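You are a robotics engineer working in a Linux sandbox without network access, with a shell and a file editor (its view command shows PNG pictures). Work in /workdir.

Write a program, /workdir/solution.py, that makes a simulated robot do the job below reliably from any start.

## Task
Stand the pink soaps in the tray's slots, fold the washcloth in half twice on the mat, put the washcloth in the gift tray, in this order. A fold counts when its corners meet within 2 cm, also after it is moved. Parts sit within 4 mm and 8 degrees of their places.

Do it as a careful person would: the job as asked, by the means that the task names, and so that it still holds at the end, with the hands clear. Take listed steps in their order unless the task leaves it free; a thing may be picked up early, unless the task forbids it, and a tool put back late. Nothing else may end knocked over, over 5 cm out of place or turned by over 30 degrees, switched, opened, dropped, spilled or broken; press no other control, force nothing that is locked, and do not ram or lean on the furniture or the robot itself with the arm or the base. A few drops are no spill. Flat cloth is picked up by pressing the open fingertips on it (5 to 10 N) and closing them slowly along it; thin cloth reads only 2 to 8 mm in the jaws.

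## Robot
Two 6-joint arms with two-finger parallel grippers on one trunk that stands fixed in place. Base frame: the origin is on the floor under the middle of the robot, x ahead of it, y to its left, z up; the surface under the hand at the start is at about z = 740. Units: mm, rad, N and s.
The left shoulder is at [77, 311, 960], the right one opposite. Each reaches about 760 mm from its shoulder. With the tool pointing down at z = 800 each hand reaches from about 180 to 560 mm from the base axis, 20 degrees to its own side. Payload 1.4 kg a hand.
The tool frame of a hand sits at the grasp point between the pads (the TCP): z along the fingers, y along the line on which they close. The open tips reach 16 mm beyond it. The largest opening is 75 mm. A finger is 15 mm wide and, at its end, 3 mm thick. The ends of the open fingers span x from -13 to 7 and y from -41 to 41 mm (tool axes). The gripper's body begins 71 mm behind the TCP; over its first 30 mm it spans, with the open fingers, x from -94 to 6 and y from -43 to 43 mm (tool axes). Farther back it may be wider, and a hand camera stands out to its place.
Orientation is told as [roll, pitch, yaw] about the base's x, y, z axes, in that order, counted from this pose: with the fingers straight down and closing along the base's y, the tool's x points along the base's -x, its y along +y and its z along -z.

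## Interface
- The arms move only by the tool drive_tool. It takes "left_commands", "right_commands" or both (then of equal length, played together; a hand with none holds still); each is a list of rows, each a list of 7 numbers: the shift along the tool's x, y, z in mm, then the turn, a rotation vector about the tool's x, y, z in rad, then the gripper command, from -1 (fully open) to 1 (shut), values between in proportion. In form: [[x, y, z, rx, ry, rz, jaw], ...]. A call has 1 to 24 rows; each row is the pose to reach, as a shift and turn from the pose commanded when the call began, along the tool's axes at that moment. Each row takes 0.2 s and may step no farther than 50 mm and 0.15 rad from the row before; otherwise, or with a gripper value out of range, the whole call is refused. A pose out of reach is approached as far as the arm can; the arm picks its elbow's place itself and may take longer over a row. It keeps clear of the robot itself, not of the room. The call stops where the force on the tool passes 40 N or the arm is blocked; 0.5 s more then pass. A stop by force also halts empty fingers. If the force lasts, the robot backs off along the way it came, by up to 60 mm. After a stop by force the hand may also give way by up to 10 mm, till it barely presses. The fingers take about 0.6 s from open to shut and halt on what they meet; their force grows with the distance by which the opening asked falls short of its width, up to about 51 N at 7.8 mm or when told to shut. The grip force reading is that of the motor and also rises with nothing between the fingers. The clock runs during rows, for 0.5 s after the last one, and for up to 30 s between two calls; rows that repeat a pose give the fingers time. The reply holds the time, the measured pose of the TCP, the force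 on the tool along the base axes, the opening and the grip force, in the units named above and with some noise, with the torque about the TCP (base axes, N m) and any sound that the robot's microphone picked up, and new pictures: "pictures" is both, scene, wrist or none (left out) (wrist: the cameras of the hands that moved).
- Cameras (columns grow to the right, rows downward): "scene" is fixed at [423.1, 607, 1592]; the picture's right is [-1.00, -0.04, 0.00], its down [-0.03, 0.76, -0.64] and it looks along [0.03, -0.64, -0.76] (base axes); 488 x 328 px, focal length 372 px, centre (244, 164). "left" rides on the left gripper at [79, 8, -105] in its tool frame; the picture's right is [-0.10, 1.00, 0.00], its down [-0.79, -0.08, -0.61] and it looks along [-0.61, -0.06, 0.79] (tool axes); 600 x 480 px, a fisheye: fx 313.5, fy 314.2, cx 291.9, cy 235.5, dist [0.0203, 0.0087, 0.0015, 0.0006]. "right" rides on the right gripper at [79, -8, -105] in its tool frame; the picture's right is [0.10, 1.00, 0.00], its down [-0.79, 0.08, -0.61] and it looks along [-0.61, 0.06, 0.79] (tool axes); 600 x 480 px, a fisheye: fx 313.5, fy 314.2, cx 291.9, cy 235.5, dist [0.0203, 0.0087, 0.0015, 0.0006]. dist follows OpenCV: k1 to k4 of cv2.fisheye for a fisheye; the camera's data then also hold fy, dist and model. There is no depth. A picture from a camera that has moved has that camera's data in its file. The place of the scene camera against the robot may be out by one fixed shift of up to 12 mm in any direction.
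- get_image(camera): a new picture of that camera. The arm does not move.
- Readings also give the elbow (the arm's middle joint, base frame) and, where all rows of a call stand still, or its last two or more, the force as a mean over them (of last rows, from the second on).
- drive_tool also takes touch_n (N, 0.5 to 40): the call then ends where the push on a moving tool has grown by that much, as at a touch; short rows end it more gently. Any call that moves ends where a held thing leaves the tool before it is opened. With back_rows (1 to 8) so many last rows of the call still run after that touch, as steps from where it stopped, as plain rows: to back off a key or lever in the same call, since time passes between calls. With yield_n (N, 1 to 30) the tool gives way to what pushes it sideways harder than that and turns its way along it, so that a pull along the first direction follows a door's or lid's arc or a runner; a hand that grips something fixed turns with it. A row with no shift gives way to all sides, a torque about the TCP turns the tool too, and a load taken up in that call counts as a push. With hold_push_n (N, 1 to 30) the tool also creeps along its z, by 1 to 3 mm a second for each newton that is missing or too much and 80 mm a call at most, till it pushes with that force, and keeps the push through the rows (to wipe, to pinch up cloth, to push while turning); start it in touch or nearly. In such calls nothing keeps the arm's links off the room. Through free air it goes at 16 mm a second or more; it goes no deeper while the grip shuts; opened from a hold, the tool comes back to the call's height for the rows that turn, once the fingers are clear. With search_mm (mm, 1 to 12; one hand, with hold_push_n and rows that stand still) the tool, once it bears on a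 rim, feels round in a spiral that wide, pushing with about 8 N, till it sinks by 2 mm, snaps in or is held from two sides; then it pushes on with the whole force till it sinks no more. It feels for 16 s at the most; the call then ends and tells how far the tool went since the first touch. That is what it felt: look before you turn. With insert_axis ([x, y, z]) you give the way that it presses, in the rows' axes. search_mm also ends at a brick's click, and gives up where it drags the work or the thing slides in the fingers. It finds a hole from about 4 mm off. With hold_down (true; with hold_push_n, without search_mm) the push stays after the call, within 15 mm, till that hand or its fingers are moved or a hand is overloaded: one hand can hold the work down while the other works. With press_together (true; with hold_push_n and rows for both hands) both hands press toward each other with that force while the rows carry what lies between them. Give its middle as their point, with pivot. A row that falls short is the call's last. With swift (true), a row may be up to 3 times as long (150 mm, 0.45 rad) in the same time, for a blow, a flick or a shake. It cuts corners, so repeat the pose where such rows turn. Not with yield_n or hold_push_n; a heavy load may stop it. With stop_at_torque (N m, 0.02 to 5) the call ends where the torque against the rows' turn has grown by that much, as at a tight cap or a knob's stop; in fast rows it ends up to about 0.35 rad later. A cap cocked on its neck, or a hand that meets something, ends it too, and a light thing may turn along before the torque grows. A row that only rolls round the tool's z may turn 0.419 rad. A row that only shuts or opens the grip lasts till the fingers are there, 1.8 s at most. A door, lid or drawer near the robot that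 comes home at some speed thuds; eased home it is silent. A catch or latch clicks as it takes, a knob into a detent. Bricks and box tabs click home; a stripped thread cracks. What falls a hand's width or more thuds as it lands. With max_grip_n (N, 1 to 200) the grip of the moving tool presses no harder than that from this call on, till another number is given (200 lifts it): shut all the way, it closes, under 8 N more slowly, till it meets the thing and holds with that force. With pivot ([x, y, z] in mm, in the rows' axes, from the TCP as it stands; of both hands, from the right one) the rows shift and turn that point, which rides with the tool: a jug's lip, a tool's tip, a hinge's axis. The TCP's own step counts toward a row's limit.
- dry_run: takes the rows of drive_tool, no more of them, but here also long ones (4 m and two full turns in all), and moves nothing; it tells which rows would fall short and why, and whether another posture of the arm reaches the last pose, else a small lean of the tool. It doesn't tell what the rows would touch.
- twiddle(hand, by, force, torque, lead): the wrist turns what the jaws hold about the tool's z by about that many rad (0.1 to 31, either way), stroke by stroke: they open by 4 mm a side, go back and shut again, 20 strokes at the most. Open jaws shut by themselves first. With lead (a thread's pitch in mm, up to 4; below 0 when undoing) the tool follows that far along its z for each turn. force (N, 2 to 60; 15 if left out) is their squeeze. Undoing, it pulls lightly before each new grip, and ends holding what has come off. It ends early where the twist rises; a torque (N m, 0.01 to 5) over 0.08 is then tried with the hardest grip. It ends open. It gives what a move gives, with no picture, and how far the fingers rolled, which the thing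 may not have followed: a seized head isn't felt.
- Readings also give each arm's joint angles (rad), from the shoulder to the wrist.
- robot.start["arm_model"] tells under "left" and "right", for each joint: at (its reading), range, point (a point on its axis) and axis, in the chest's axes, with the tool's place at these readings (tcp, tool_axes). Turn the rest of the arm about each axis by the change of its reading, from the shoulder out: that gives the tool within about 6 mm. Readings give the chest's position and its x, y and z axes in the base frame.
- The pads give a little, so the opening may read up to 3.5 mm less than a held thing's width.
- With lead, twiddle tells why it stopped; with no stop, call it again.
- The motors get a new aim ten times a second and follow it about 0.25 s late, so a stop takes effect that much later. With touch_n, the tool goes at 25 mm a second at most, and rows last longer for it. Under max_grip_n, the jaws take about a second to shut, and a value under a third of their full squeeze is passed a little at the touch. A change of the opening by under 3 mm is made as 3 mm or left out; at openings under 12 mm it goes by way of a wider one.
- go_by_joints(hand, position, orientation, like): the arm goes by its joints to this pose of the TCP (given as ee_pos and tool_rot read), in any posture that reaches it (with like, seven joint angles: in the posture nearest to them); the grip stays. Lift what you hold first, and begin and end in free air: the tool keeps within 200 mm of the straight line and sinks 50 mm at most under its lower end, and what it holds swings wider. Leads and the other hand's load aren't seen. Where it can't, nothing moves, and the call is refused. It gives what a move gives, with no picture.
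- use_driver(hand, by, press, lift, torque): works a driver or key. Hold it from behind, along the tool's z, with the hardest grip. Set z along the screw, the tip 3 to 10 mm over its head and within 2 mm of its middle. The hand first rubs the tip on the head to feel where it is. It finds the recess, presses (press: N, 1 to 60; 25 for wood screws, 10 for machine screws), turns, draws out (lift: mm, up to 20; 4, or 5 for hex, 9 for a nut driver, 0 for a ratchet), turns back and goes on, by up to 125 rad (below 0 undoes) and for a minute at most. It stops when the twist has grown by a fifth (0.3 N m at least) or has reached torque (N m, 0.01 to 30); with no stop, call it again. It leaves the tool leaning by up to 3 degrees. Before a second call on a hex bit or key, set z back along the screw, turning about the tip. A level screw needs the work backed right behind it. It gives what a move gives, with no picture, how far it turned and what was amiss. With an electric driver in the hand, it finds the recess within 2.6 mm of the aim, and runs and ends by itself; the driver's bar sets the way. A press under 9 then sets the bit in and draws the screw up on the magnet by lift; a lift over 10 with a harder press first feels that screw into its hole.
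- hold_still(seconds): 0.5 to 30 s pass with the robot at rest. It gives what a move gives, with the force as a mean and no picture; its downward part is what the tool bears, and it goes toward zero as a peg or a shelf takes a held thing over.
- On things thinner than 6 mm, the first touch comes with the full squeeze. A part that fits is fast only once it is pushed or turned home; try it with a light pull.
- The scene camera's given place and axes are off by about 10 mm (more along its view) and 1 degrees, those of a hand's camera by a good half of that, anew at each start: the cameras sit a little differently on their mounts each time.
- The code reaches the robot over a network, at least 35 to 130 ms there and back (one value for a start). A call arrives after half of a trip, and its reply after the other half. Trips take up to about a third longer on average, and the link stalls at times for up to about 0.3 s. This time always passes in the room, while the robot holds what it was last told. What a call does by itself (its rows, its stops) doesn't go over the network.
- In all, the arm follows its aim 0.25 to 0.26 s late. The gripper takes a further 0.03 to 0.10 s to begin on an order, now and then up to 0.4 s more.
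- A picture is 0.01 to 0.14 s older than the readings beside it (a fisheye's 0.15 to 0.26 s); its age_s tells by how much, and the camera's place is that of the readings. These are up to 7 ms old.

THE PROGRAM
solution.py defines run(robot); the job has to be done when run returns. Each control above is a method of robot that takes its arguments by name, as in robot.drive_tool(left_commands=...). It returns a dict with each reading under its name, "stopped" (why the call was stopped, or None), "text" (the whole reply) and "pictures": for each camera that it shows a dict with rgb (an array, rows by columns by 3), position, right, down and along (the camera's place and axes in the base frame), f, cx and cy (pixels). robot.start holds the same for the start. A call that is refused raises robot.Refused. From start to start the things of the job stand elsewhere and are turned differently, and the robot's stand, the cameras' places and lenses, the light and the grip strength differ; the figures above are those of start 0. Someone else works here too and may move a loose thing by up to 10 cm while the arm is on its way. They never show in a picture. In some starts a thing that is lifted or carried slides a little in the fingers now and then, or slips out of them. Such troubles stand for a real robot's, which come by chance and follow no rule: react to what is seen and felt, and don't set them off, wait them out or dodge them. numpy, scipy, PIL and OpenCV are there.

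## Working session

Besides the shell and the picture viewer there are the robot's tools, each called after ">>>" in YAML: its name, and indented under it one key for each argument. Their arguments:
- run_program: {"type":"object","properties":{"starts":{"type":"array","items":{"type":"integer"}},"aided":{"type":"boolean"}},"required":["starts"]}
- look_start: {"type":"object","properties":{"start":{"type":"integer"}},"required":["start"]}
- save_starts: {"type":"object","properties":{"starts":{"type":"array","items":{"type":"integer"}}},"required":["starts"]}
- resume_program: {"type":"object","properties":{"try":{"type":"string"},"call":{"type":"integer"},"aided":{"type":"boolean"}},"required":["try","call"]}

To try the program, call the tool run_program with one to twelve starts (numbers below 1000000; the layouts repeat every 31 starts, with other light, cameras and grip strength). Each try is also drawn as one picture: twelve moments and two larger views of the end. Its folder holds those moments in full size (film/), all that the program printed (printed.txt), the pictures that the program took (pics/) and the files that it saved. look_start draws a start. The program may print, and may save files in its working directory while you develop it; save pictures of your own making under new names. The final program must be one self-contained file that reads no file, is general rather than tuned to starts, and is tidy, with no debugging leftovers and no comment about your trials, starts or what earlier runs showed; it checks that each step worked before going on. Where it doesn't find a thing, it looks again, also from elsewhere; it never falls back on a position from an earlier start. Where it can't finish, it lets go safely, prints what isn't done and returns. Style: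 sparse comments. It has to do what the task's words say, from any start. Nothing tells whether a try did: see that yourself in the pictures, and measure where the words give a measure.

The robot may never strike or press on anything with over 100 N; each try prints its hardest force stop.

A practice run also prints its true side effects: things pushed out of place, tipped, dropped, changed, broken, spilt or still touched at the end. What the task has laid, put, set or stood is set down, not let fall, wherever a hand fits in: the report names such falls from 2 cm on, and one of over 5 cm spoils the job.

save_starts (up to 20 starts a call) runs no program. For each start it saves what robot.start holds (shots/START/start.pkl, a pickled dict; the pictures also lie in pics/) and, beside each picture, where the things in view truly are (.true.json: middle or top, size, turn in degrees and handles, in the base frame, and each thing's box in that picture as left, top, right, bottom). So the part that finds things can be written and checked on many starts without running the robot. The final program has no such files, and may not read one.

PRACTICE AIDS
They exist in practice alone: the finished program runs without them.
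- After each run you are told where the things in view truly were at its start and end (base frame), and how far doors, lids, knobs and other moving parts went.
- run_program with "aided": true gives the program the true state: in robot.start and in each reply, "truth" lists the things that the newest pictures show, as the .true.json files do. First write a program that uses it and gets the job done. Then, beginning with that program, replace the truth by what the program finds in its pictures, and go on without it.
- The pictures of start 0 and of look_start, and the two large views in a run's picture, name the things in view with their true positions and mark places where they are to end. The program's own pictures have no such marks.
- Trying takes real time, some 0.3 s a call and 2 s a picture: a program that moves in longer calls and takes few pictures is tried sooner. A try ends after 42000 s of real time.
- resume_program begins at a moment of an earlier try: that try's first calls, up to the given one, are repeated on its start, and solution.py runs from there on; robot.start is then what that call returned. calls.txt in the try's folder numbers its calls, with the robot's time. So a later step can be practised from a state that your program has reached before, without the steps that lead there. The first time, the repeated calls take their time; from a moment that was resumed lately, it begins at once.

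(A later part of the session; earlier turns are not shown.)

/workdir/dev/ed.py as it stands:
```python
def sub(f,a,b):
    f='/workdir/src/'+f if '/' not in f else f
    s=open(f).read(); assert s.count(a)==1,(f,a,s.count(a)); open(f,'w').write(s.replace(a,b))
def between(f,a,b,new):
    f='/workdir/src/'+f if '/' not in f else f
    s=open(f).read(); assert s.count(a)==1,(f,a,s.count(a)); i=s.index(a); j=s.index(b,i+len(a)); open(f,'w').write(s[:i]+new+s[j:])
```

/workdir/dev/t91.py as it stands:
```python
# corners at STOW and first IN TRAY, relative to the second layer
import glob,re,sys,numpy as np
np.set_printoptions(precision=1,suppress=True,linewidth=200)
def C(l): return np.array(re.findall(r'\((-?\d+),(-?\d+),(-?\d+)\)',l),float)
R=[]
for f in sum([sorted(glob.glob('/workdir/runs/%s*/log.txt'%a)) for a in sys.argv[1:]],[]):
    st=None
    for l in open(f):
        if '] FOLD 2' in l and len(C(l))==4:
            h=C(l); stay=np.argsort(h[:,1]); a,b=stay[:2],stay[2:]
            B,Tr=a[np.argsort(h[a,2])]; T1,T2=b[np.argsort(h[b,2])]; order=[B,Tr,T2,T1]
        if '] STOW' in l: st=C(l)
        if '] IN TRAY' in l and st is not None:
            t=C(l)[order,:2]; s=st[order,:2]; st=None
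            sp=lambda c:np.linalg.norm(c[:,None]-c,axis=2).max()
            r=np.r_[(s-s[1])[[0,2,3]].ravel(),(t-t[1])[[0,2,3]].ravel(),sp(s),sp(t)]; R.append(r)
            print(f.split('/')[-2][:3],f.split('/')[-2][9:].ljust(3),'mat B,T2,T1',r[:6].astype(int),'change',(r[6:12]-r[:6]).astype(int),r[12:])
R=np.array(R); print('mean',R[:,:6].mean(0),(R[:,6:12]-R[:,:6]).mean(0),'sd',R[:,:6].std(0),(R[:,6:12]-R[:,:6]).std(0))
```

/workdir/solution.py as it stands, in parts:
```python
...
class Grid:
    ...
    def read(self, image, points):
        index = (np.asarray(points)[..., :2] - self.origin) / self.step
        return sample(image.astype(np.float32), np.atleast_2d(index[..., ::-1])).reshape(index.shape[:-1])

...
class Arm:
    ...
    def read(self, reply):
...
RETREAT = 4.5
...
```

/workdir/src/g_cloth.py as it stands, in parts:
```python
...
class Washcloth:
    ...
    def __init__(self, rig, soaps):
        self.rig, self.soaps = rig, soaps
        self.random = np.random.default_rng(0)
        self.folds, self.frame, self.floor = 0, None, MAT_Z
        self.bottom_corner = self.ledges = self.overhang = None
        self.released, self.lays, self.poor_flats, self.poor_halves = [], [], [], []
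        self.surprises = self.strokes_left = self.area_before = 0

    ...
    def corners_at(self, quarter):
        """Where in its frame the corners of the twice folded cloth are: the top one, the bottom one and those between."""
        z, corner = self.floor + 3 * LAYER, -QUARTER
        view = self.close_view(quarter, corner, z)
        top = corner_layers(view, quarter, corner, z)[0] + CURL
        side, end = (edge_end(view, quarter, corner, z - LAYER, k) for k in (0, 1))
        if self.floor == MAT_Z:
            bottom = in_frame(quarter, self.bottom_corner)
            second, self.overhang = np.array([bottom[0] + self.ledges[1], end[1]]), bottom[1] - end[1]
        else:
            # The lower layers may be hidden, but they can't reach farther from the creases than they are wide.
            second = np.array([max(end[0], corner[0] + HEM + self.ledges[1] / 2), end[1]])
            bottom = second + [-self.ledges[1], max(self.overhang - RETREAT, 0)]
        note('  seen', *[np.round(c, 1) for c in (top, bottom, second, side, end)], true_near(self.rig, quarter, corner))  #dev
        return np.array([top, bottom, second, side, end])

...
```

>>> run_program:
  starts: [129,134,137,140,141,142]
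  aided: true

```text
start 129: the program ran to its end; ended at 938 s after 522 calls; force stops 0; side effects: none; picture: runs/085_start129/film.png
truly, at the start (base frame, mm): gift tray middle [495.0, -287.0, 756.0], turned -80.0 degrees; guest soap middle [343.0, 256.0, 767.0], turned -88.0 degrees; guest soap middle [411.0, 240.0, 767.0], turned -92.0 degrees; guest soap middle [487.0, 257.0, 767.0], turned -4.0 degrees; guest soap middle [579.0, 298.0, 767.0], turned -169.0 degrees; washcloth middle [422.0, 40.0, 760.0], its own corners [[472.0, 52.0, 745.0], [494.0, -48.0, 745.0], [294.0, 36.0, 742.0], [412.0, 183.0, 746.0]], 41% lying open; mat top [488.0, 10.0, 742.0], turned -90.0 degrees; gift tray top [489.0, -254.0, 746.0], turned -80.0 degrees; brown mailer right front ear middle [370.0, 483.0, 741.0], turned to -0.0 degrees (shut 90.0, open 0.0); brown mailer front wall middle [369.0, 590.0, 741.0], turned to 0.0 degrees (shut 90.0, open 0.0); brown mailer right outer wall middle [447.0, 474.0, 741.0], turned to -0.0 degrees (shut 90.0, open 0.0); brown mailer right wall top middle [447.0, 443.0, 741.0], turned to -0.0 degrees (shut 90.0, open 0.0); brown mailer right inner wall middle [447.0, 413.0, 741.0], turned to -0.0 degrees (shut 90.0, open 0.0); brown mailer middle [447.0, 590.0, 741.0], turned -90.0 degrees; banded soap bar middle [448.0, 320.0, 755.0], turned -4.0 degrees; brown mailer left front ear middle [370.0, 697.0, 741.0], turned to -0.0 degrees (shut 90.0, open 0.0)
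truly, at the end (base frame, mm): gift tray middle [494.0, -290.0, 756.0], turned -80.0 degrees; guest soap middle [583.0, -369.0, 772.0], turned 100.0 degrees; guest soap middle [485.0, -388.0, 772.0], turned 100.0 degrees; guest soap middle [535.0, -379.0, 772.0], turned -80.0 degrees; guest soap middle [436.0, -395.0, 772.0], turned -80.0 degrees; washcloth middle [486.0, -261.0, 759.0], its own corners [[406.0, -217.0, 750.0], [407.0, -218.0, 770.0], [408.0, -217.0, 764.0], [407.0, -211.0, 759.0]], 26% lying open; mat top [488.0, 10.0, 742.0], turned -90.0 degrees; gift tray top [489.0, -256.0, 746.0], turned -80.0 degrees; banded soap bar middle [448.0, 320.0, 755.0], turned -4.0 degrees; brown mailer right inner wall middle [447.0, 413.0, 741.0], turned to -0.0 degrees (shut 90.0, open 0.0); brown mailer right wall top middle [447.0, 443.0, 741.0], turned to -0.0 degrees (shut 90.0, open 0.0); brown mailer right outer wall middle [447.0, 474.0, 741.0], turned to -0.0 degrees (shut 90.0, open 0.0); brown mailer middle [447.0, 590.0, 741.0], turned -90.0 degrees; brown mailer right back ear middle [525.0, 482.0, 741.0], turned to 0.0 degrees (shut 90.0, open 0.0); brown mailer back wall middle [526.0, 590.0, 741.0], turned to -0.0 degrees (shut 90.0, open 0.0)
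truly, parts that move: brown mailer right front ear turns from 90 (shut) to 0 (open) degrees: -0 at the start, -0 to -0 on the way, -0 at the end; brown mailer front wall turns from 90 (shut) to 0 (open) degrees: 0 at the start, 0 to 0 on the way, 0 at the end; brown mailer right outer wall turns from 90 (shut) to 0 (open) degrees: -0 at the start, -0 to -0 on the way, -0 at the end; brown mailer right wall top turns from 90 (shut) to 0 (open) degrees: -0 at the start, -0 to -0 on the way, -0 at the end; brown mailer right inner wall turns from 90 (shut) to 0 (open) degrees: -0 at the start, -0 to -0 on the way, -0 at the end; brown mailer left front ear turns from 90 (shut) to 0 (open) degrees: -0 at the start, -0 to -0 on the way, -0 at the end; brown mailer right back ear turns from 90 (shut) to 0 (open) degrees: 0 at the start, 0 to 0 on the way, 0 at the end; brown mailer right lid wing turns from 90 (shut) to 0 (open) degrees: 0 at the start, 0 to 0 on the way, 0 at the end
Done.

start 134: the program ran to its end; ended at 757 s after 429 calls; force stops 0; side effects: none; picture: runs/085_start134/film.png
truly, at the start (base frame, mm): gift tray middle [421.0, -287.0, 756.0], turned -84.0 degrees; guest soap middle [305.0, 183.0, 767.0], turned 2.0 degrees; guest soap middle [499.0, 148.0, 767.0], turned 168.0 degrees; guest soap middle [443.0, 204.0, 767.0], turned -178.0 degrees; guest soap middle [611.0, 164.0, 767.0], turned -14.0 degrees; washcloth middle [423.0, -45.0, 762.0], its own corners [[435.0, -42.0, 745.0], [510.0, -128.0, 745.0], [305.0, -41.0, 745.0], [429.0, 93.0, 746.0]], 39% lying open; mat top [438.0, -40.0, 742.0], turned -90.0 degrees; gift tray top [418.0, -253.0, 747.0], turned -84.0 degrees; brown mailer right front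 ear middle [319.0, 433.0, 741.0], turned to -0.0 degrees (shut 90.0, open 0.0); brown mailer front wall middle [318.0, 540.0, 741.0], turned to 0.0 degrees (shut 90.0, open 0.0); brown mailer right outer wall middle [397.0, 424.0, 741.0], turned to -0.0 degrees (shut 90.0, open 0.0); brown mailer right wall top middle [397.0, 393.0, 741.0], turned to -0.0 degrees (shut 90.0, open 0.0); brown mailer right inner wall middle [397.0, 363.0, 741.0], turned to -0.0 degrees (shut 90.0, open 0.0); brown mailer middle [397.0, 540.0, 741.0], turned -90.0 degrees; banded soap bar middle [398.0, 270.0, 755.0], turned -4.0 degrees; brown mailer right back ear middle [475.0, 433.0, 741.0], turned to 0.0 degrees (shut 90.0, open 0.0)
truly, at the end (base frame, mm): gift tray middle [419.0, -287.0, 756.0], turned -86.0 degrees; guest soap middle [501.0, -375.0, 772.0], turned -86.0 degrees; guest soap middle [451.0, -380.0, 772.0], turned 94.0 degrees; guest soap middle [401.0, -382.0, 772.0], turned 94.0 degrees; guest soap middle [351.0, -387.0, 772.0], turned -86.0 degrees; washcloth middle [415.0, -263.0, 759.0], its own corners [[346.0, -200.0, 757.0], [344.0, -202.0, 764.0], [350.0, -213.0, 775.0], [343.0, -201.0, 751.0]], 25% lying open; mat top [438.0, -40.0, 742.0], turned -90.0 degrees; gift tray top [417.0, -253.0, 747.0], turned -86.0 degrees; brown mailer right front ear middle [319.0, 433.0, 741.0], turned to -0.0 degrees (shut 90.0, open 0.0); brown mailer right wall top middle [397.0, 393.0, 741.0], turned to -0.0 degrees (shut 90.0, open 0.0); brown mailer right inner wall middle [397.0, 363.0, 741.0], turned to -0.0 degrees (shut 90.0, open 0.0); brown mailer right outer wall middle [397.0, 424.0, 741.0], turned to -0.0 degrees (shut 90.0, open 0.0); brown mailer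 front wall middle [318.0, 540.0, 741.0], turned to 0.0 degrees (shut 90.0, open 0.0); banded soap bar middle [398.0, 270.0, 755.0], turned -4.0 degrees; brown mailer middle [397.0, 540.0, 741.0], turned -90.0 degrees; brown mailer right back ear middle [475.0, 433.0, 741.0], turned to 0.0 degrees (shut 90.0, open 0.0)
truly, parts that move: brown mailer right front ear turns from 90 (shut) to 0 (open) degrees: -0 at the start, -0 to -0 on the way, -0 at the end; brown mailer front wall turns from 90 (shut) to 0 (open) degrees: 0 at the start, 0 to 0 on the way, 0 at the end; brown mailer right outer wall turns from 90 (shut) to 0 (open) degrees: -0 at the start, -0 to -0 on the way, -0 at the end; brown mailer right wall top turns from 90 (shut) to 0 (open) degrees: -0 at the start, -0 to -0 on the way, -0 at the end; brown mailer right inner wall turns from 90 (shut) to 0 (open) degrees: -0 at the start, -0 to -0 on the way, -0 at the end; brown mailer right back ear turns from 90 (shut) to 0 (open) degrees: 0 at the start, 0 to 0 on the way, 0 at the end; brown mailer right lid wing turns from 90 (shut) to 0 (open) degrees: 0 at the start, 0 to 0 on the way, 0 at the end; brown mailer back wall turns from 90 (shut) to 0 (open) degrees: -0 at the start, -0 to -0 on the way, -0 at the end
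Done.

start 137: the program ran to its end; ended at 1064 s after 546 calls; force stops 0; side effects: none; picture: runs/085_start137/film.png
truly, at the start (base frame, mm): gift tray middle [542.0, -321.0, 756.0], turned 26.0 degrees; guest soap middle [395.0, 170.0, 767.0], turned 107.0 degrees; guest soap middle [544.0, 200.0, 767.0], turned 19.0 degrees; guest soap middle [341.0, 298.0, 767.0], turned 110.0 degrees; guest soap middle [630.0, 234.0, 767.0], turned 94.0 degrees; washcloth middle [441.0, -27.0, 760.0], its own corners [[454.0, -25.0, 745.0], [529.0, -109.0, 745.0], [321.0, -20.0, 745.0], [446.0, 112.0, 746.0]], 40% lying open; mat top [488.0, -40.0, 742.0], turned -90.0 degrees; gift tray top [512.0, -335.0, 746.0], turned 26.0 degrees; brown mailer right front ear middle [370.0, 433.0, 741.0], turned to -0.0 degrees (shut 90.0, open 0.0); brown mailer front wall middle [369.0, 540.0, 741.0], turned to 0.0 degrees (shut 90.0, open 0.0); brown mailer right outer wall middle [447.0, 424.0, 741.0], turned to -0.0 degrees (shut 90.0, open 0.0); brown mailer right wall top middle [447.0, 393.0, 741.0], turned to -0.0 degrees (shut 90.0, open 0.0); brown mailer right inner wall middle [447.0, 363.0, 741.0], turned to -0.0 degrees (shut 90.0, open 0.0); brown mailer middle [447.0, 540.0, 741.0], turned -90.0 degrees; brown mailer left front ear middle [370.0, 647.0, 741.0], turned to -0.0 degrees (shut 90.0, open 0.0); banded soap bar middle [448.0, 270.0, 755.0], turned -4.0 degrees
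truly, at the end (base frame, mm): gift tray middle [540.0, -319.0, 756.0], turned 25.0 degrees; guest soap middle [657.0, -347.0, 772.0], turned 26.0 degrees; guest soap middle [614.0, -256.0, 774.0], turned 25.0 degrees; guest soap middle [635.0, -301.0, 773.0], turned 25.0 degrees; guest soap middle [592.0, -211.0, 774.0], turned 25.0 degrees; washcloth middle [508.0, -327.0, 759.0], its own corners [[420.0, -310.0, 752.0], [419.0, -298.0, 757.0], [420.0, -293.0, 762.0], [424.0, -297.0, 771.0]], 26% lying open; mat top [488.0, -40.0, 742.0], turned -90.0 degrees; gift tray top [509.0, -333.0, 746.0], turned 25.0 degrees; brown mailer right front ear middle [370.0, 433.0, 741.0], turned to -0.0 degrees (shut 90.0, open 0.0); brown mailer front wall middle [369.0, 540.0, 741.0], turned to 0.0 degrees (shut 90.0, open 0.0); brown mailer right wall top middle [447.0, 393.0, 741.0], turned to -0.0 degrees (shut 90.0, open 0.0); brown mailer right inner wall middle [447.0, 363.0, 741.0], turned to -0.0 degrees (shut 90.0, open 0.0); brown mailer right outer wall middle [447.0, 424.0, 741.0], turned to -0.0 degrees (shut 90.0, open 0.0); banded soap bar middle [448.0, 270.0, 755.0], turned -4.0 degrees; brown mailer middle [447.0, 540.0, 741.0], turned -90.0 degrees; brown mailer right back ear middle [525.0, 432.0, 741.0], turned to 0.0 degrees (shut 90.0, open 0.0)
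truly, parts that move: brown mailer right front ear turns from 90 (shut) to 0 (open) degrees: -0 at the start, -0 to -0 on the way, -0 at the end; brown mailer front wall turns from 90 (shut) to 0 (open) degrees: 0 at the start, 0 to 0 on the way, 0 at the end; brown mailer right outer wall turns from 90 (shut) to 0 (open) degrees: -0 at the start, -0 to -0 on the way, -0 at the end; brown mailer right wall top turns from 90 (shut) to 0 (open) degrees: -0 at the start, -0 to -0 on the way, -0 at the end; brown mailer right inner wall turns from 90 (shut) to 0 (open) degrees: -0 at the start, -0 to -0 on the way, -0 at the end; brown mailer left front ear turns from 90 (shut) to 0 (open) degrees: -0 at the start, -0 to -0 on the way, -0 at the end; brown mailer right back ear turns from 90 (shut) to 0 (open) degrees: 0 at the start, 0 to 0 on the way, 0 at the end; brown mailer right lid wing turns from 90 (shut) to 0 (open) degrees: 0 at the start, 0 to 0 on the way, 0 at the end
Done.

start 140: the program ran to its end; ended at 966 s after 508 calls; force stops 0; side effects: none; picture: runs/085_start140/film.png
truly, at the start (base frame, mm): gift tray middle [455.0, -348.0, 755.0], turned -170.0 degrees; guest soap middle [251.0, 270.0, 767.0], turned 67.0 degrees; guest soap middle [353.0, 187.0, 767.0], turned -115.0 degrees; guest soap middle [282.0, 183.0, 767.0], turned 49.0 degrees; guest soap middle [474.0, 196.0, 767.0], turned 15.0 degrees; washcloth middle [408.0, -32.0, 763.0], its own corners [[421.0, -36.0, 745.0], [473.0, -130.0, 745.0], [286.0, 6.0, 745.0], [418.0, 95.0, 746.0]], 35% lying open; mat top [388.0, -40.0, 742.0], turned -90.0 degrees; gift tray top [488.0, -342.0, 745.0], turned -170.0 degrees; banded soap bar middle [348.0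, 270.0, 755.0], turned -4.0 degrees; brown mailer right inner wall middle [347.0, 363.0, 741.0], turned to -0.0 degrees (shut 90.0, open 0.0); brown mailer right wall top middle [347.0, 393.0, 741.0], turned to -0.0 degrees (shut 90.0, open 0.0); brown mailer right outer wall middle [347.0, 424.0, 741.0], turned to -0.0 degrees (shut 90.0, open 0.0); brown mailer right front ear middle [269.0, 433.0, 741.0], turned to -0.0 degrees (shut 90.0, open 0.0); brown mailer right back ear middle [425.0, 433.0, 741.0], turned to 0.0 degrees (shut 90.0, open 0.0)
truly, at the end (base frame, mm): gift tray middle [461.0, -348.0, 755.0], turned -171.0 degrees; guest soap middle [355.0, -290.0, 772.0], turned -171.0 degrees; guest soap middle [371.0, -387.0, 772.0], turned -171.0 degrees; guest soap middle [379.0, -437.0, 772.0], turned 10.0 degrees; guest soap middle [364.0, -338.0, 772.0], turned 10.0 degrees; washcloth middle [495.0, -358.0, 759.0], its own corners [[423.0, -307.0, 749.0], [426.0, -300.0, 769.0], [427.0, -288.0, 763.0], [424.0, -304.0, 756.0]], 25% lying open; mat top [388.0, -40.0, 742.0], turned -90.0 degrees; gift tray top [494.0, -343.0, 745.0], turned -171.0 degrees; brown mailer right front ear middle [269.0, 433.0, 741.0], turned to -0.0 degrees (shut 90.0, open 0.0); brown mailer right wall top middle [347.0, 393.0, 741.0], turned to -0.0 degrees (shut 90.0, open 0.0); brown mailer right outer wall middle [347.0, 424.0, 741.0], turned to -0.0 degrees (shut 90.0, open 0.0); brown mailer right inner wall middle [347.0, 363.0, 741.0], turned to -0.0 degrees (shut 90.0, open 0.0); banded soap bar middle [348.0, 270.0, 755.0], turned -4.0 degrees; brown mailer front wall middle [268.0, 540.0, 741.0], turned to 0.0 degrees (shut 90.0, open 0.0); brown mailer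 middle [347.0, 540.0, 741.0], turned -90.0 degrees; brown mailer right back ear middle [425.0, 433.0, 741.0], turned to 0.0 degrees (shut 90.0, open 0.0)
truly, parts that move: brown mailer right inner wall turns from 90 (shut) to 0 (open) degrees: -0 at the start, -0 to -0 on the way, -0 at the end; brown mailer right wall top turns from 90 (shut) to 0 (open) degrees: -0 at the start, -0 to -0 on the way, -0 at the end; brown mailer right outer wall turns from 90 (shut) to 0 (open) degrees: -0 at the start, -0 to -0 on the way, -0 at the end; brown mailer right front ear turns from 90 (shut) to 0 (open) degrees: -0 at the start, -0 to -0 on the way, -0 at the end; brown mailer right back ear turns from 90 (shut) to 0 (open) degrees: 0 at the start, 0 to 0 on the way, 0 at the end; brown mailer front wall turns from 90 (shut) to 0 (open) degrees: 0 at the start, 0 to 0 on the way, 0 at the end; brown mailer right lid wing turns from 90 (shut) to 0 (open) degrees: 0 at the start, 0 to 0 on the way, 0 at the end; brown mailer back wall turns from 90 (shut) to 0 (open) degrees: -0 at the start, -0 to -0 on the way, -0 at the end
Done.

start 141: the program ran to its end; ended at 1031 s after 531 calls; force stops 0; side effects: none; picture: runs/085_start141/film.png
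truly, at the start (base frame, mm): gift tray middle [489.0, -300.0, 755.0], turned 16.0 degrees; guest soap middle [397.0, 245.0, 767.0], turned 3.0 degrees; guest soap middle [527.0, 287.0, 767.0], turned -12.0 degrees; guest soap middle [237.0, 286.0, 767.0], turned -87.0 degrees; guest soap middle [520.0, 195.0, 768.0], turned -91.0 degrees; washcloth middle [355.0, 7.0, 760.0], its own corners [[369.0, 3.0, 745.0], [449.0, -71.0, 745.0], [237.0, 10.0, 745.0], [329.0, 151.0, 746.0]], 43% lying open; mat top [388.0, 10.0, 742.0], turned -90.0 degrees; gift tray top [457.0, -309.0, 745.0], turned 16.0 degrees; banded soap bar middle [348.0, 320.0, 755.0], turned -4.0 degrees; brown mailer right inner wall middle [347.0, 413.0, 741.0], turned to -0.0 degrees (shut 90.0, open 0.0); brown mailer right wall top middle [347.0, 443.0, 741.0], turned to -0.0 degrees (shut 90.0, open 0.0); brown mailer right outer wall middle [347.0, 474.0, 741.0], turned to -0.0 degrees (shut 90.0, open 0.0); brown mailer right back ear middle [425.0, 483.0, 741.0], turned to 0.0 degrees (shut 90.0, open 0.0); brown mailer right front ear middle [270.0, 483.0, 741.0], turned to -0.0 degrees (shut 90.0, open 0.0); brown mailer right lid wing middle [504.0, 493.0, 741.0], turned to 0.0 degrees (shut 90.0, open 0.0); brown mailer middle [347.0, 590.0, 741.0], turned -90.0 degrees
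truly, at the end (base frame, mm): gift tray middle [489.0, -299.0, 755.0], turned 16.0 degrees; guest soap middle [599.0, -346.0, 772.0], turned -165.0 degrees; guest soap middle [586.0, -298.0, 772.0], turned -165.0 degrees; guest soap middle [559.0, -201.0, 772.0], turned -165.0 degrees; guest soap middle [572.0, -249.0, 772.0], turned -165.0 degrees; washcloth middle [455.0, -313.0, 758.0], its own corners [[373.0, -269.0, 755.0], [370.0, -271.0, 761.0], [376.0, -275.0, 771.0], [372.0, -283.0, 748.0]], 26% lying open; mat top [388.0, 10.0, 742.0], turned -90.0 degrees; gift tray top [457.0, -309.0, 745.0], turned 16.0 degrees; brown mailer right front ear middle [270.0, 483.0, 741.0], turned to -0.0 degrees (shut 90.0, open 0.0); banded soap bar middle [348.0, 320.0, 755.0], turned -4.0 degrees; brown mailer right inner wall middle [347.0, 413.0, 741.0], turned to -0.0 degrees (shut 90.0, open 0.0); brown mailer right wall top middle [347.0, 443.0, 741.0], turned to -0.0 degrees (shut 90.0, open 0.0); brown mailer right outer wall middle [347.0, 474.0, 741.0], turned to -0.0 degrees (shut 90.0, open 0.0); brown mailer front wall middle [269.0, 590.0, 741.0], turned to 0.0 degrees (shut 90.0, open 0.0); brown mailer right back ear middle [425.0, 483.0, 741.0], turned to 0.0 degrees (shut 90.0, open 0.0); brown mailer middle [347.0, 590.0, 741.0], turned -90.0 degrees
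truly, parts that move: brown mailer right inner wall turns from 90 (shut) to 0 (open) degrees: -0 at the start, -0 to -0 on the way, -0 at the end; brown mailer right wall top turns from 90 (shut) to 0 (open) degrees: -0 at the start, -0 to -0 on the way, -0 at the end; brown mailer right outer wall turns from 90 (shut) to 0 (open) degrees: -0 at the start, -0 to -0 on the way, -0 at the end; brown mailer right back ear turns from 90 (shut) to 0 (open) degrees: 0 at the start, 0 to 0 on the way, 0 at the end; brown mailer right front ear turns from 90 (shut) to 0 (open) degrees: -0 at the start, -0 to -0 on the way, -0 at the end; brown mailer right lid wing turns from 90 (shut) to 0 (open) degrees: 0 at the start, 0 to 0 on the way, 0 at the end; brown mailer front wall turns from 90 (shut) to 0 (open) degrees: 0 at the start, 0 to 0 on the way, 0 at the end; brown mailer back wall turns from 90 (shut) to 0 (open) degrees: -0 at the start, -0 to -0 on the way, -0 at the end
Done.

start 142: the program ran to its end; ended at 1786 s after 886 calls; force stops 0; side effects: none; picture: runs/085_start142/film.png
truly, at the start (base frame, mm): gift tray middle [533.0, -242.0, 756.0], turned -89.0 degrees; guest soap middle [247.0, 253.0, 767.0], turned -92.0 degrees; guest soap middle [613.0, 176.0, 767.0], turned 152.0 degrees; guest soap middle [397.0, 243.0, 767.0], turned 81.0 degrees; guest soap middle [620.0, 244.0, 767.0], turned -78.0 degrees; washcloth middle [341.0, 23.0, 760.0], its own corners [[354.0, 25.0, 745.0], [429.0, -59.0, 745.0], [221.0, 30.0, 745.0], [346.0, 162.0, 746.0]], 40% lying open; mat top [388.0, 10.0, 742.0], turned -90.0 degrees; gift tray top [532.0, -208.0, 747.0], turned -89.0 degrees; brown mailer right front ear middle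 [270.0, 483.0, 741.0], turned to -0.0 degrees (shut 90.0, open 0.0); brown mailer right outer wall middle [347.0, 474.0, 741.0], turned to -0.0 degrees (shut 90.0, open 0.0); brown mailer right wall top middle [347.0, 443.0, 741.0], turned to -0.0 degrees (shut 90.0, open 0.0); brown mailer right inner wall middle [347.0, 413.0, 741.0], turned to -0.0 degrees (shut 90.0, open 0.0); brown mailer front wall middle [269.0, 590.0, 741.0], turned to 0.0 degrees (shut 90.0, open 0.0); brown mailer middle [347.0, 590.0, 741.0], turned -90.0 degrees; banded soap bar middle [348.0, 320.0, 755.0], turned -4.0 degrees; brown mailer right back ear middle [425.0, 483.0, 741.0], turned to 0.0 degrees (shut 90.0, open 0.0)
truly, at the end (base frame, mm): gift tray middle [533.0, -242.0, 756.0], turned -89.0 degrees; guest soap middle [608.0, -334.0, 772.0], turned 91.0 degrees; guest soap middle [508.0, -338.0, 772.0], turned 91.0 degrees; guest soap middle [559.0, -335.0, 772.0], turned -89.0 degrees; guest soap middle [458.0, -337.0, 772.0], turned -89.0 degrees; washcloth middle [527.0, -218.0, 759.0], its own corners [[449.0, -161.0, 761.0], [458.0, -156.0, 753.0], [458.0, -168.0, 750.0], [456.0, -163.0, 767.0]], 26% lying open; mat top [388.0, 10.0, 742.0], turned -90.0 degrees; gift tray top [532.0, -208.0, 747.0], turned -89.0 degrees; banded soap bar middle [348.0, 320.0, 755.0], turned -4.0 degrees; brown mailer right front ear middle [270.0, 483.0, 741.0], turned to -0.0 degrees (shut 90.0, open 0.0); brown mailer right inner wall middle [347.0, 413.0, 741.0], turned to -0.0 degrees (shut 90.0, open 0.0); brown mailer right wall top middle [347.0, 443.0, 741.0], turned to -0.0 degrees (shut 90.0, open 0.0); brown mailer right outer wall middle [347.0, 474.0, 741.0], turned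 to -0.0 degrees (shut 90.0, open 0.0); brown mailer right back ear middle [425.0, 483.0, 741.0], turned to 0.0 degrees (shut 90.0, open 0.0); brown mailer front wall middle [269.0, 590.0, 741.0], turned to 0.0 degrees (shut 90.0, open 0.0); brown mailer middle [347.0, 590.0, 741.0], turned -90.0 degrees
truly, parts that move: brown mailer right front ear turns from 90 (shut) to 0 (open) degrees: -0 at the start, -0 to -0 on the way, -0 at the end; brown mailer right outer wall turns from 90 (shut) to 0 (open) degrees: -0 at the start, -0 to -0 on the way, -0 at the end; brown mailer right wall top turns from 90 (shut) to 0 (open) degrees: -0 at the start, -0 to -0 on the way, -0 at the end; brown mailer right inner wall turns from 90 (shut) to 0 (open) degrees: -0 at the start, -0 to -0 on the way, -0 at the end; brown mailer front wall turns from 90 (shut) to 0 (open) degrees: 0 at the start, 0 to 0 on the way, 0 at the end; brown mailer right back ear turns from 90 (shut) to 0 (open) degrees: 0 at the start, 0 to 0 on the way, 0 at the end; brown mailer right lid wing turns from 90 (shut) to 0 (open) degrees: 0 at the start, 0 to 0 on the way, 0 at the end; brown mailer back wall turns from 90 (shut) to 0 (open) degrees: -0 at the start, -0 to -0 on the way, -0 at the end
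Done.
```

```bash
cd /workdir && python3 dev/sum.py 085 && python3 dev/t91.py 085 && grep -h "QUARTER\|IN TRAY\|  seen.*\[.*\[.*\[.*\[\|spread \|UNFOLD\|STOW\|FOLD 2\|stroked" runs/085_start1{40,37}/log.txt | tail -42 | cut -c1-220
```

```text
085_129 <a soap is no longer where it was> soaps@216/421s Sx3 F1@301 ! ~x5 F2 Q18 (21.3) ~ Q9 (12.5) stow9@489 T7 (10.4) DONE 7 z[8, 17, 22, 28]
085_134 soaps@167/322s S F1@202 !x2 ~x5 F2 Q18 (22.9) ~ Q12 (14.0) stow12@395 T14 (14.8) DONE 14 z[9, 15, 22, 33]
085_137 ! <a soap slipped out of the fingers> soaps@236/473s Sx3 F1@321 ~x4 F2 Q8 (13.6) ~ Q11 (13.6) stow11@494 T17 (22.0) ~ T17 (11.4) DONE 17 z[10, 15, 20, 29]
085_140 soaps@167/322s Sx4 F1@275 ~x6 F2 Q19 (20.8) ~ Q16 (16.6) stow16@475 T19 (13.4) DONE 19 z[7, 14, 21, 27]
085_141 soaps@202/403s S p ~ S p ~ Sx3 F1@379 ~ F2 Q13 (15.5) ~ Q13 (13.6) stow13@499 T14 (10.4) DONE 14 z[6, 13, 19, 29]
085_142 soaps@185/389s S p ~ ! Sx2 p ~ Sx3 F1@378 ~x7 F2 Q14 (16.7) ~ Q18 (19.2) UNFOLD@590 Sx2 p ~ Sx2 F1@729 ~x3 F2 Q11 (10.7) stow11@853 T12 (10.0) DONE 12 z[8, 11, 19, 25]
085 129 mat B,T2,T1 [-3  8 -1  4 -4  7] change [ 1 -2  1  2  3  0] [8.5 7.1]
085 134 mat B,T2,T1 [-3 10 -3 -2  4  6] change [ 0 -9  1  4 -1  8] [12.  14.3]
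085 137 mat B,T2,T1 [-2  8  2 -2  5  1] change [-2  3  1 -2  0  1] [10.8 16.6]
085 140 mat B,T2,T1 [  0   4   3 -12   2   1] change [-2 -1  1 -3  0 -5] [16.3 19. ]
085 141 mat B,T2,T1 [-5 12 -7  5 -1  9] change [-1  1  3 -4  1 -2] [13.  14.3]
085 142 mat B,T2,T1 [-4 10 -7  2 -3  6] change [ 3  2 -3  2  0  0] [10.8 12. ]
mean [-2.8  8.7 -2.2 -0.8  0.5  5. ] [-0.2 -1.   0.7 -0.2  0.5  0.3] sd [1.6 2.5 3.9 5.7 3.4 3. ] [1.8 4.  1.8 3.  1.3 3.9]
[316 646s] stroked [-20. -92.] [  0. -22.] short [-1.88 -0.87] z 7.32 [ 2.9 -4.9  0.9] C (-67,-140,3) (-65,139,3) (-72,123,5) (-68,-153,11) span 292
[334 677s] stroked [ 25. -92.] [17.  0.] short [2.51 1.16] z 6.86 [-7.9  2.7  3.5] C (-63,-139,3) (-66,138,3) (-73,122,5) (-62,-152,12) span 290
[352 706s] stroked [ 25. -92.] [17.  0.] short [4.93 1.26] z 6.91 [-7.8  2.1  3.8] C (-61,-139,3) (-66,138,3) (-76,118,5) (-53,-152,13) span 290
[370 737s] stroked [-20.  92.] [ 0. 16.] short [-1.39  0.66] z 6.95 [1.9 3.9 1.3] C (-61,-139,4) (-66,138,3) (-74,129,6) (-60,-143,12) span 281
[386 759s] stroked [-20. -92.] [ -1. -14.] short [-1.84 -1.34] z 7.55 [ 2.1 -4.2 -0.1] C (-61,-139,3) (-66,138,3) (-75,122,4) (-57,-152,13) span 290
[405 796s] stroked [25. 92.] [17.  7.] short [6.05 0.51] z 5.73 [-6.9  1.   5.1] C (-61,-139,4) (-65,138,3) (-69,127,8) (-59,-148,13) span 286
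[414 810s] FOLD 2 [422.19 -32.69  -0.04  -1.  ] -3.13 C (-70,-138,4) (-65,139,3) (-69,131,8) (-69,-146,13) span 285
[436 850s] QUARTER [425.91  47.54  -0.05  -1.  ] C (-72,-56,3) (-70,-66,24) (-69,-76,18) (-72,-62,11) span 19
[440 859s]   seen [-70.3 -64.6] [-70.3 -54.8] [-70.5 -75.6] [-69.9 -75.6] [-69.6 -75.6] true (-72,-56,3) (-72,-62,11) (-69,-76,18) (-70,-66,24)
[440 859s]   spread 20.8 [0.   3.27]
[449 871s] stroked [-8. 14.] [ 0. 12.] short [1.02 1.61] z 14.96 [-3.8  4.7  1.9] C (-72,-56,4) (-69,-62,25) (-68,-73,19) (-72,-59,12) span 17
[460 887s] QUARTER [424.41  43.24  -0.07  -1.  ] C (-72,-59,4) (-70,-62,25) (-69,-75,19) (-72,-63,12) span 16
[464 894s]   seen [-67.2 -59.7] [-70.1 -57.8] [-70.3 -73.9] [-69.4 -61.6] [-65.9 -73.9] true (-72,-59,4) (-72,-63,12) (-69,-75,19) (-70,-62,25)
[464 894s]   spread 16.6 [ 0.   -0.66]
[475 919s] STOW C (-72,-59,4) (-70,-62,25) (-69,-75,19) (-72,-63,12) span 16
[496 948s] IN TRAY [ 505.7  -361.85    0.06   -1.  ] C (-71,-56,7) (-67,-63,27) (-65,-74,21) (-69,-59,14) span 19
[499 951s]   seen [-69.6 -58.6] [-66.5 -60.1] [-66.6 -71.6] [-70.1 -60.6] [-66.6 -71.6] true (-71,-56,7) (-69,-59,14) (-65,-74,21) (-67,-63,27)
[499 951s]   spread 13.4 [ 2.92 -4.03]
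[373 777s] stroked [-20. -92.] [  0. -24.] short [-0.75 -0.99] z 7.95 [ 2.7 -4.2  0. ] C (-56,-141,6) (-62,-148,13) (-65,125,13) (-55,135,5) span 283
[391 806s] stroked [ 25. -92.] [17. -3.] short [4.17 2.09] z 6.61 [-8.8  3.9  3.4] C (-56,-141,6) (-60,-148,13) (-65,125,12) (-55,135,5) span 283
[409 836s] stroked [ 25. -92.] [17. -4.] short [4.63 1.77] z 6.77 [-7.   1.5  4.4] C (-54,-141,8) (-51,-149,13) (-68,121,11) (-55,135,5) span 284
[428 872s] stroked [25. 92.] [18.  3.] short [ 4.68 -0.45] z 6.35 [-8.9 -1.2  5.7] C (-54,-141,8) (-51,-149,13) (-58,125,14) (-55,135,5) span 284
[437 886s] FOLD 2 [402.57 -19.03  -0.05  -1.  ] -1.89 C (-71,-138,8) (-68,-145,13) (-66,128,14) (-64,138,5) span 283
[459 930s] QUARTER [394.63  52.13  -0.09  -1.  ] C (-63,-65,6) (-61,-69,12) (-60,-70,17) (-59,-62,25) span 8
[462 934s]   seen [-63.3 -58.2] [-61.5 -62.6] [-58.5 -70.9] [-62.9 -70.6] [-62.4 -70.9] true (-63,-65,6) (-61,-69,12) (-60,-70,17) (-59,-62,25)
[462 934s]   spread 13.6 [ 2.91 -6.95]
[470 946s] stroked [  0. -28.] [  6. -15.] short [ 0.57 -0.81] z 16.12 [ 0.6 -2.3  1.6] C (-63,-65,6) (-59,-73,10) (-58,-74,16) (-54,-71,25) span 11
[480 960s] QUARTER [400.2   56.21  -0.1   -1.  ] C (-69,-59,6) (-67,-67,10) (-65,-69,16) (-62,-66,25) span 11
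[483 963s]   seen [-65.4 -64.5] [-67.6 -57.1] [-64.6 -70.4] [-71.4 -60.6] [-67.6 -70.4] true (-69,-59,6) (-67,-67,10) (-65,-69,16) (-62,-66,25)
[483 963s]   spread 13.6 [0.   0.91]
[494 986s] STOW C (-69,-59,6) (-67,-67,10) (-65,-69,16) (-62,-66,25) span 11
[515 1017s] IN TRAY [ 512.34 -337.9     0.52   -1.  ] C (-78,-62,10) (-74,-73,15) (-71,-77,20) (-69,-71,29) span 17
[518 1021s]   seen [-70.3 -69. ] [-69.4 -69.1] [-66.4 -77.9] [-80.4 -60.9] [-71.4 -77.9] true (-78,-62,10) (-74,-73,15) (-71,-77,20) (-69,-71,29)
[518 1021s]   spread 22.0 [ 2.03 -2.62]
[525 1030s] stroked [  5. -25.] [ 8. -9.] short [1.42 0.3 ] z 20.26 [-4.9 -0.9  2.6] C (-73,-70,10) (-69,-82,15) (-65,-85,19) (-63,-80,29) span 17
[535 1043s] IN TRAY [ 505.64 -329.99    0.5    -1.  ] C (-72,-60,10) (-67,-71,15) (-64,-75,20) (-62,-69,29) span 17
[538 1046s]   seen [-64.9 -62.5] [-67.6 -65.1] [-64.6 -73.9] [-69.6 -69.1] [-64.6 -73.9] true (-72,-60,10) (-67,-71,15) (-64,-75,20) (-62,-69,29)
[538 1046s]   spread 11.4 [ 0.   -5.09]
```

```bash
cd /workdir && cat > /tmp/ed3.py <<'EOF'
exec(open('dev/ed.py').read())
f='src/g_cloth.py'
sub(f,"bottom = second + [-self.ledges[1], max(self.overhang - RETREAT, 0)]","bottom = second + [-self.ledges[1], self.overhang]")
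sub(f,"""        self.bottom_corner = self.ledges""","""        self.bottom_corner = self.ledges""")
EOF
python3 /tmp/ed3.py
python3 dev/build.py final; wc solution.py; grep -n "note(\|_T\b\|keep\|snap\|open(\|pickle\|truth\|#dev" solution.py; echo ---; grep -n "#" solution.py | cut -c1-200; echo ---; grep -n "print(" solution.py | cut -c1-160; echo; awk 'length>150' solution.py | wc -l; awk 'length>170' solution.py | wc -l; python3 -m pyflakes solution.py 2>&1 | head; sed -n 1,30p solution.py
```

```text
UNUSED on_plane
  2595  16463 133613 solution.py
579:    """The tray's fit in some views; None if it doesn't show. Filled slots hide which way round it is, so it keeps that."""
663:            return np.c_[unit(seen - seen.mean(1, keepdims=True)) - shades, 0.01 * moves]
929:    """The robot's two arms and three cameras, and what they have to keep clear of."""
945:        """How far a body keeps from the walls, the robot's plate, a level floor and some things."""
1060:        """A box round an arm at its rest, with the room that the robot keeps between its arms."""
1820:    middles = np.median(starts, axis=1, keepdims=True)
2550:        """Follow the routes to their ends, whether or not the cloth keeps up."""
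---
17:# The bench in the mat's frame: its front edge, and the walls behind it and on its right.
44:# ---------------------------------------------------------------- geometry
160:# ---------------------------------------------------------------- arm kinematics
211:# ---------------------------------------------------------------- pictures
364:# ---------------------------------------------------------------- fitting outlines
517:# ---------------------------------------------------------------- finding things
756:# ---------------------------------------------------------------- the arms
762:# An arm's errors: shift and turn of its base, joint offsets, shift and turn of its camera, play of its first joint.
764:# A finger's section at its tip and at its root: z, its ends in x, its thickness.
1162:# ---------------------------------------------------------------- calibration
1292:# ---------------------------------------------------------------- planning the soaps' ways
1297:# The turns that leave a soap as it is.
1397:# ---------------------------------------------------------------- the soaps
1400:# A soap stands either on its slot's floor or, wedged, well over this height above it.
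1556:        # A soap that has fallen on the tray may bar the slots, so it goes first.
1749:# ---------------------------------------------------------------- seeing the cloth
1750:# A frame of the cloth is [x, y, heading, hand]; hand is 1, or -1 where its y axis is mirrored.
1751:# A stop of the fingers is [x, y, z, the heading along which they close].
1937:# ---------------------------------------------------------------- planning the hands' ways with the cloth
1940:# Cloth is set down this far short of its place, so that being dragged there draws it smooth.
1944:# The second fold lands a little short, as its top layer can be drawn out but hardly pushed back.
1946:# The inner layer creeps out in the second fold; set back by this much at the end that is carried, it does so at both ends alike.
1948:# The ledges along the open side, at the end that is carried and at the one that stays, where it shows the bottom corner.
1950:# A stroked layer springs back by about this much along x and y: if drawn outward, and if pushed inward.
1952:# The topmost corner curls up, so it lies farther in than it looks.
1954:# On the way into the tray the top layer draws back from the bottom corner by about this much.
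2178:# ---------------------------------------------------------------- the cloth
2303:            # The lower layers may be hidden, but they can't reach farther from the creases than they are wide.
2578:# ---------------------------------------------------------------- the job
---
2589:        print("Done.")
2592:        print("Not done: %s (%s)." % (", ".join(steps[len(soaps.filled) == len(SLOT_YS):]), trouble))

5
1
python3.13: No module named pyflakes
"""Stand the soaps in the tray, spread the washcloth, fold it twice and lay it in the tray.

Lengths are in mm and angles in rad; a pose is a pair (position, rotation matrix) in the base frame.
"""
import contextlib
import copy
import functools
import itertools

import cv2
import numpy as np
from scipy import ndimage

TABLE_Z = 740.0
MAT_Z = 742.0
MAT_HALF = 170.0
# The bench in the mat's frame: its front edge, and the walls behind it and on its right.
BENCH_FRONT, BENCH_BACK, BENCH_RIGHT = -190.0, 510.0, -470.0
TRAY_HALF = np.array([130.0, 104.0])
TRAY_HEIGHT = 30.0
TRAY_FLOOR = 5.0
TRAY_WALL = 6.0
SLOT_X = 94.0
SLOT_YS = (-75.0, -25.0, 25.0, 75.0)
SLOT_HALF = np.array([28.0, 13.0])
BED_X, BED_HALF = -34.0, np.array([90.0, 98.0])
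SOAP_HALF = np.array([27.0, 12.0, 27.0])
SOAP_ROUNDING = 2.0
FINGER_REACH = 16.0
FULL_OPENING = 75.0
```

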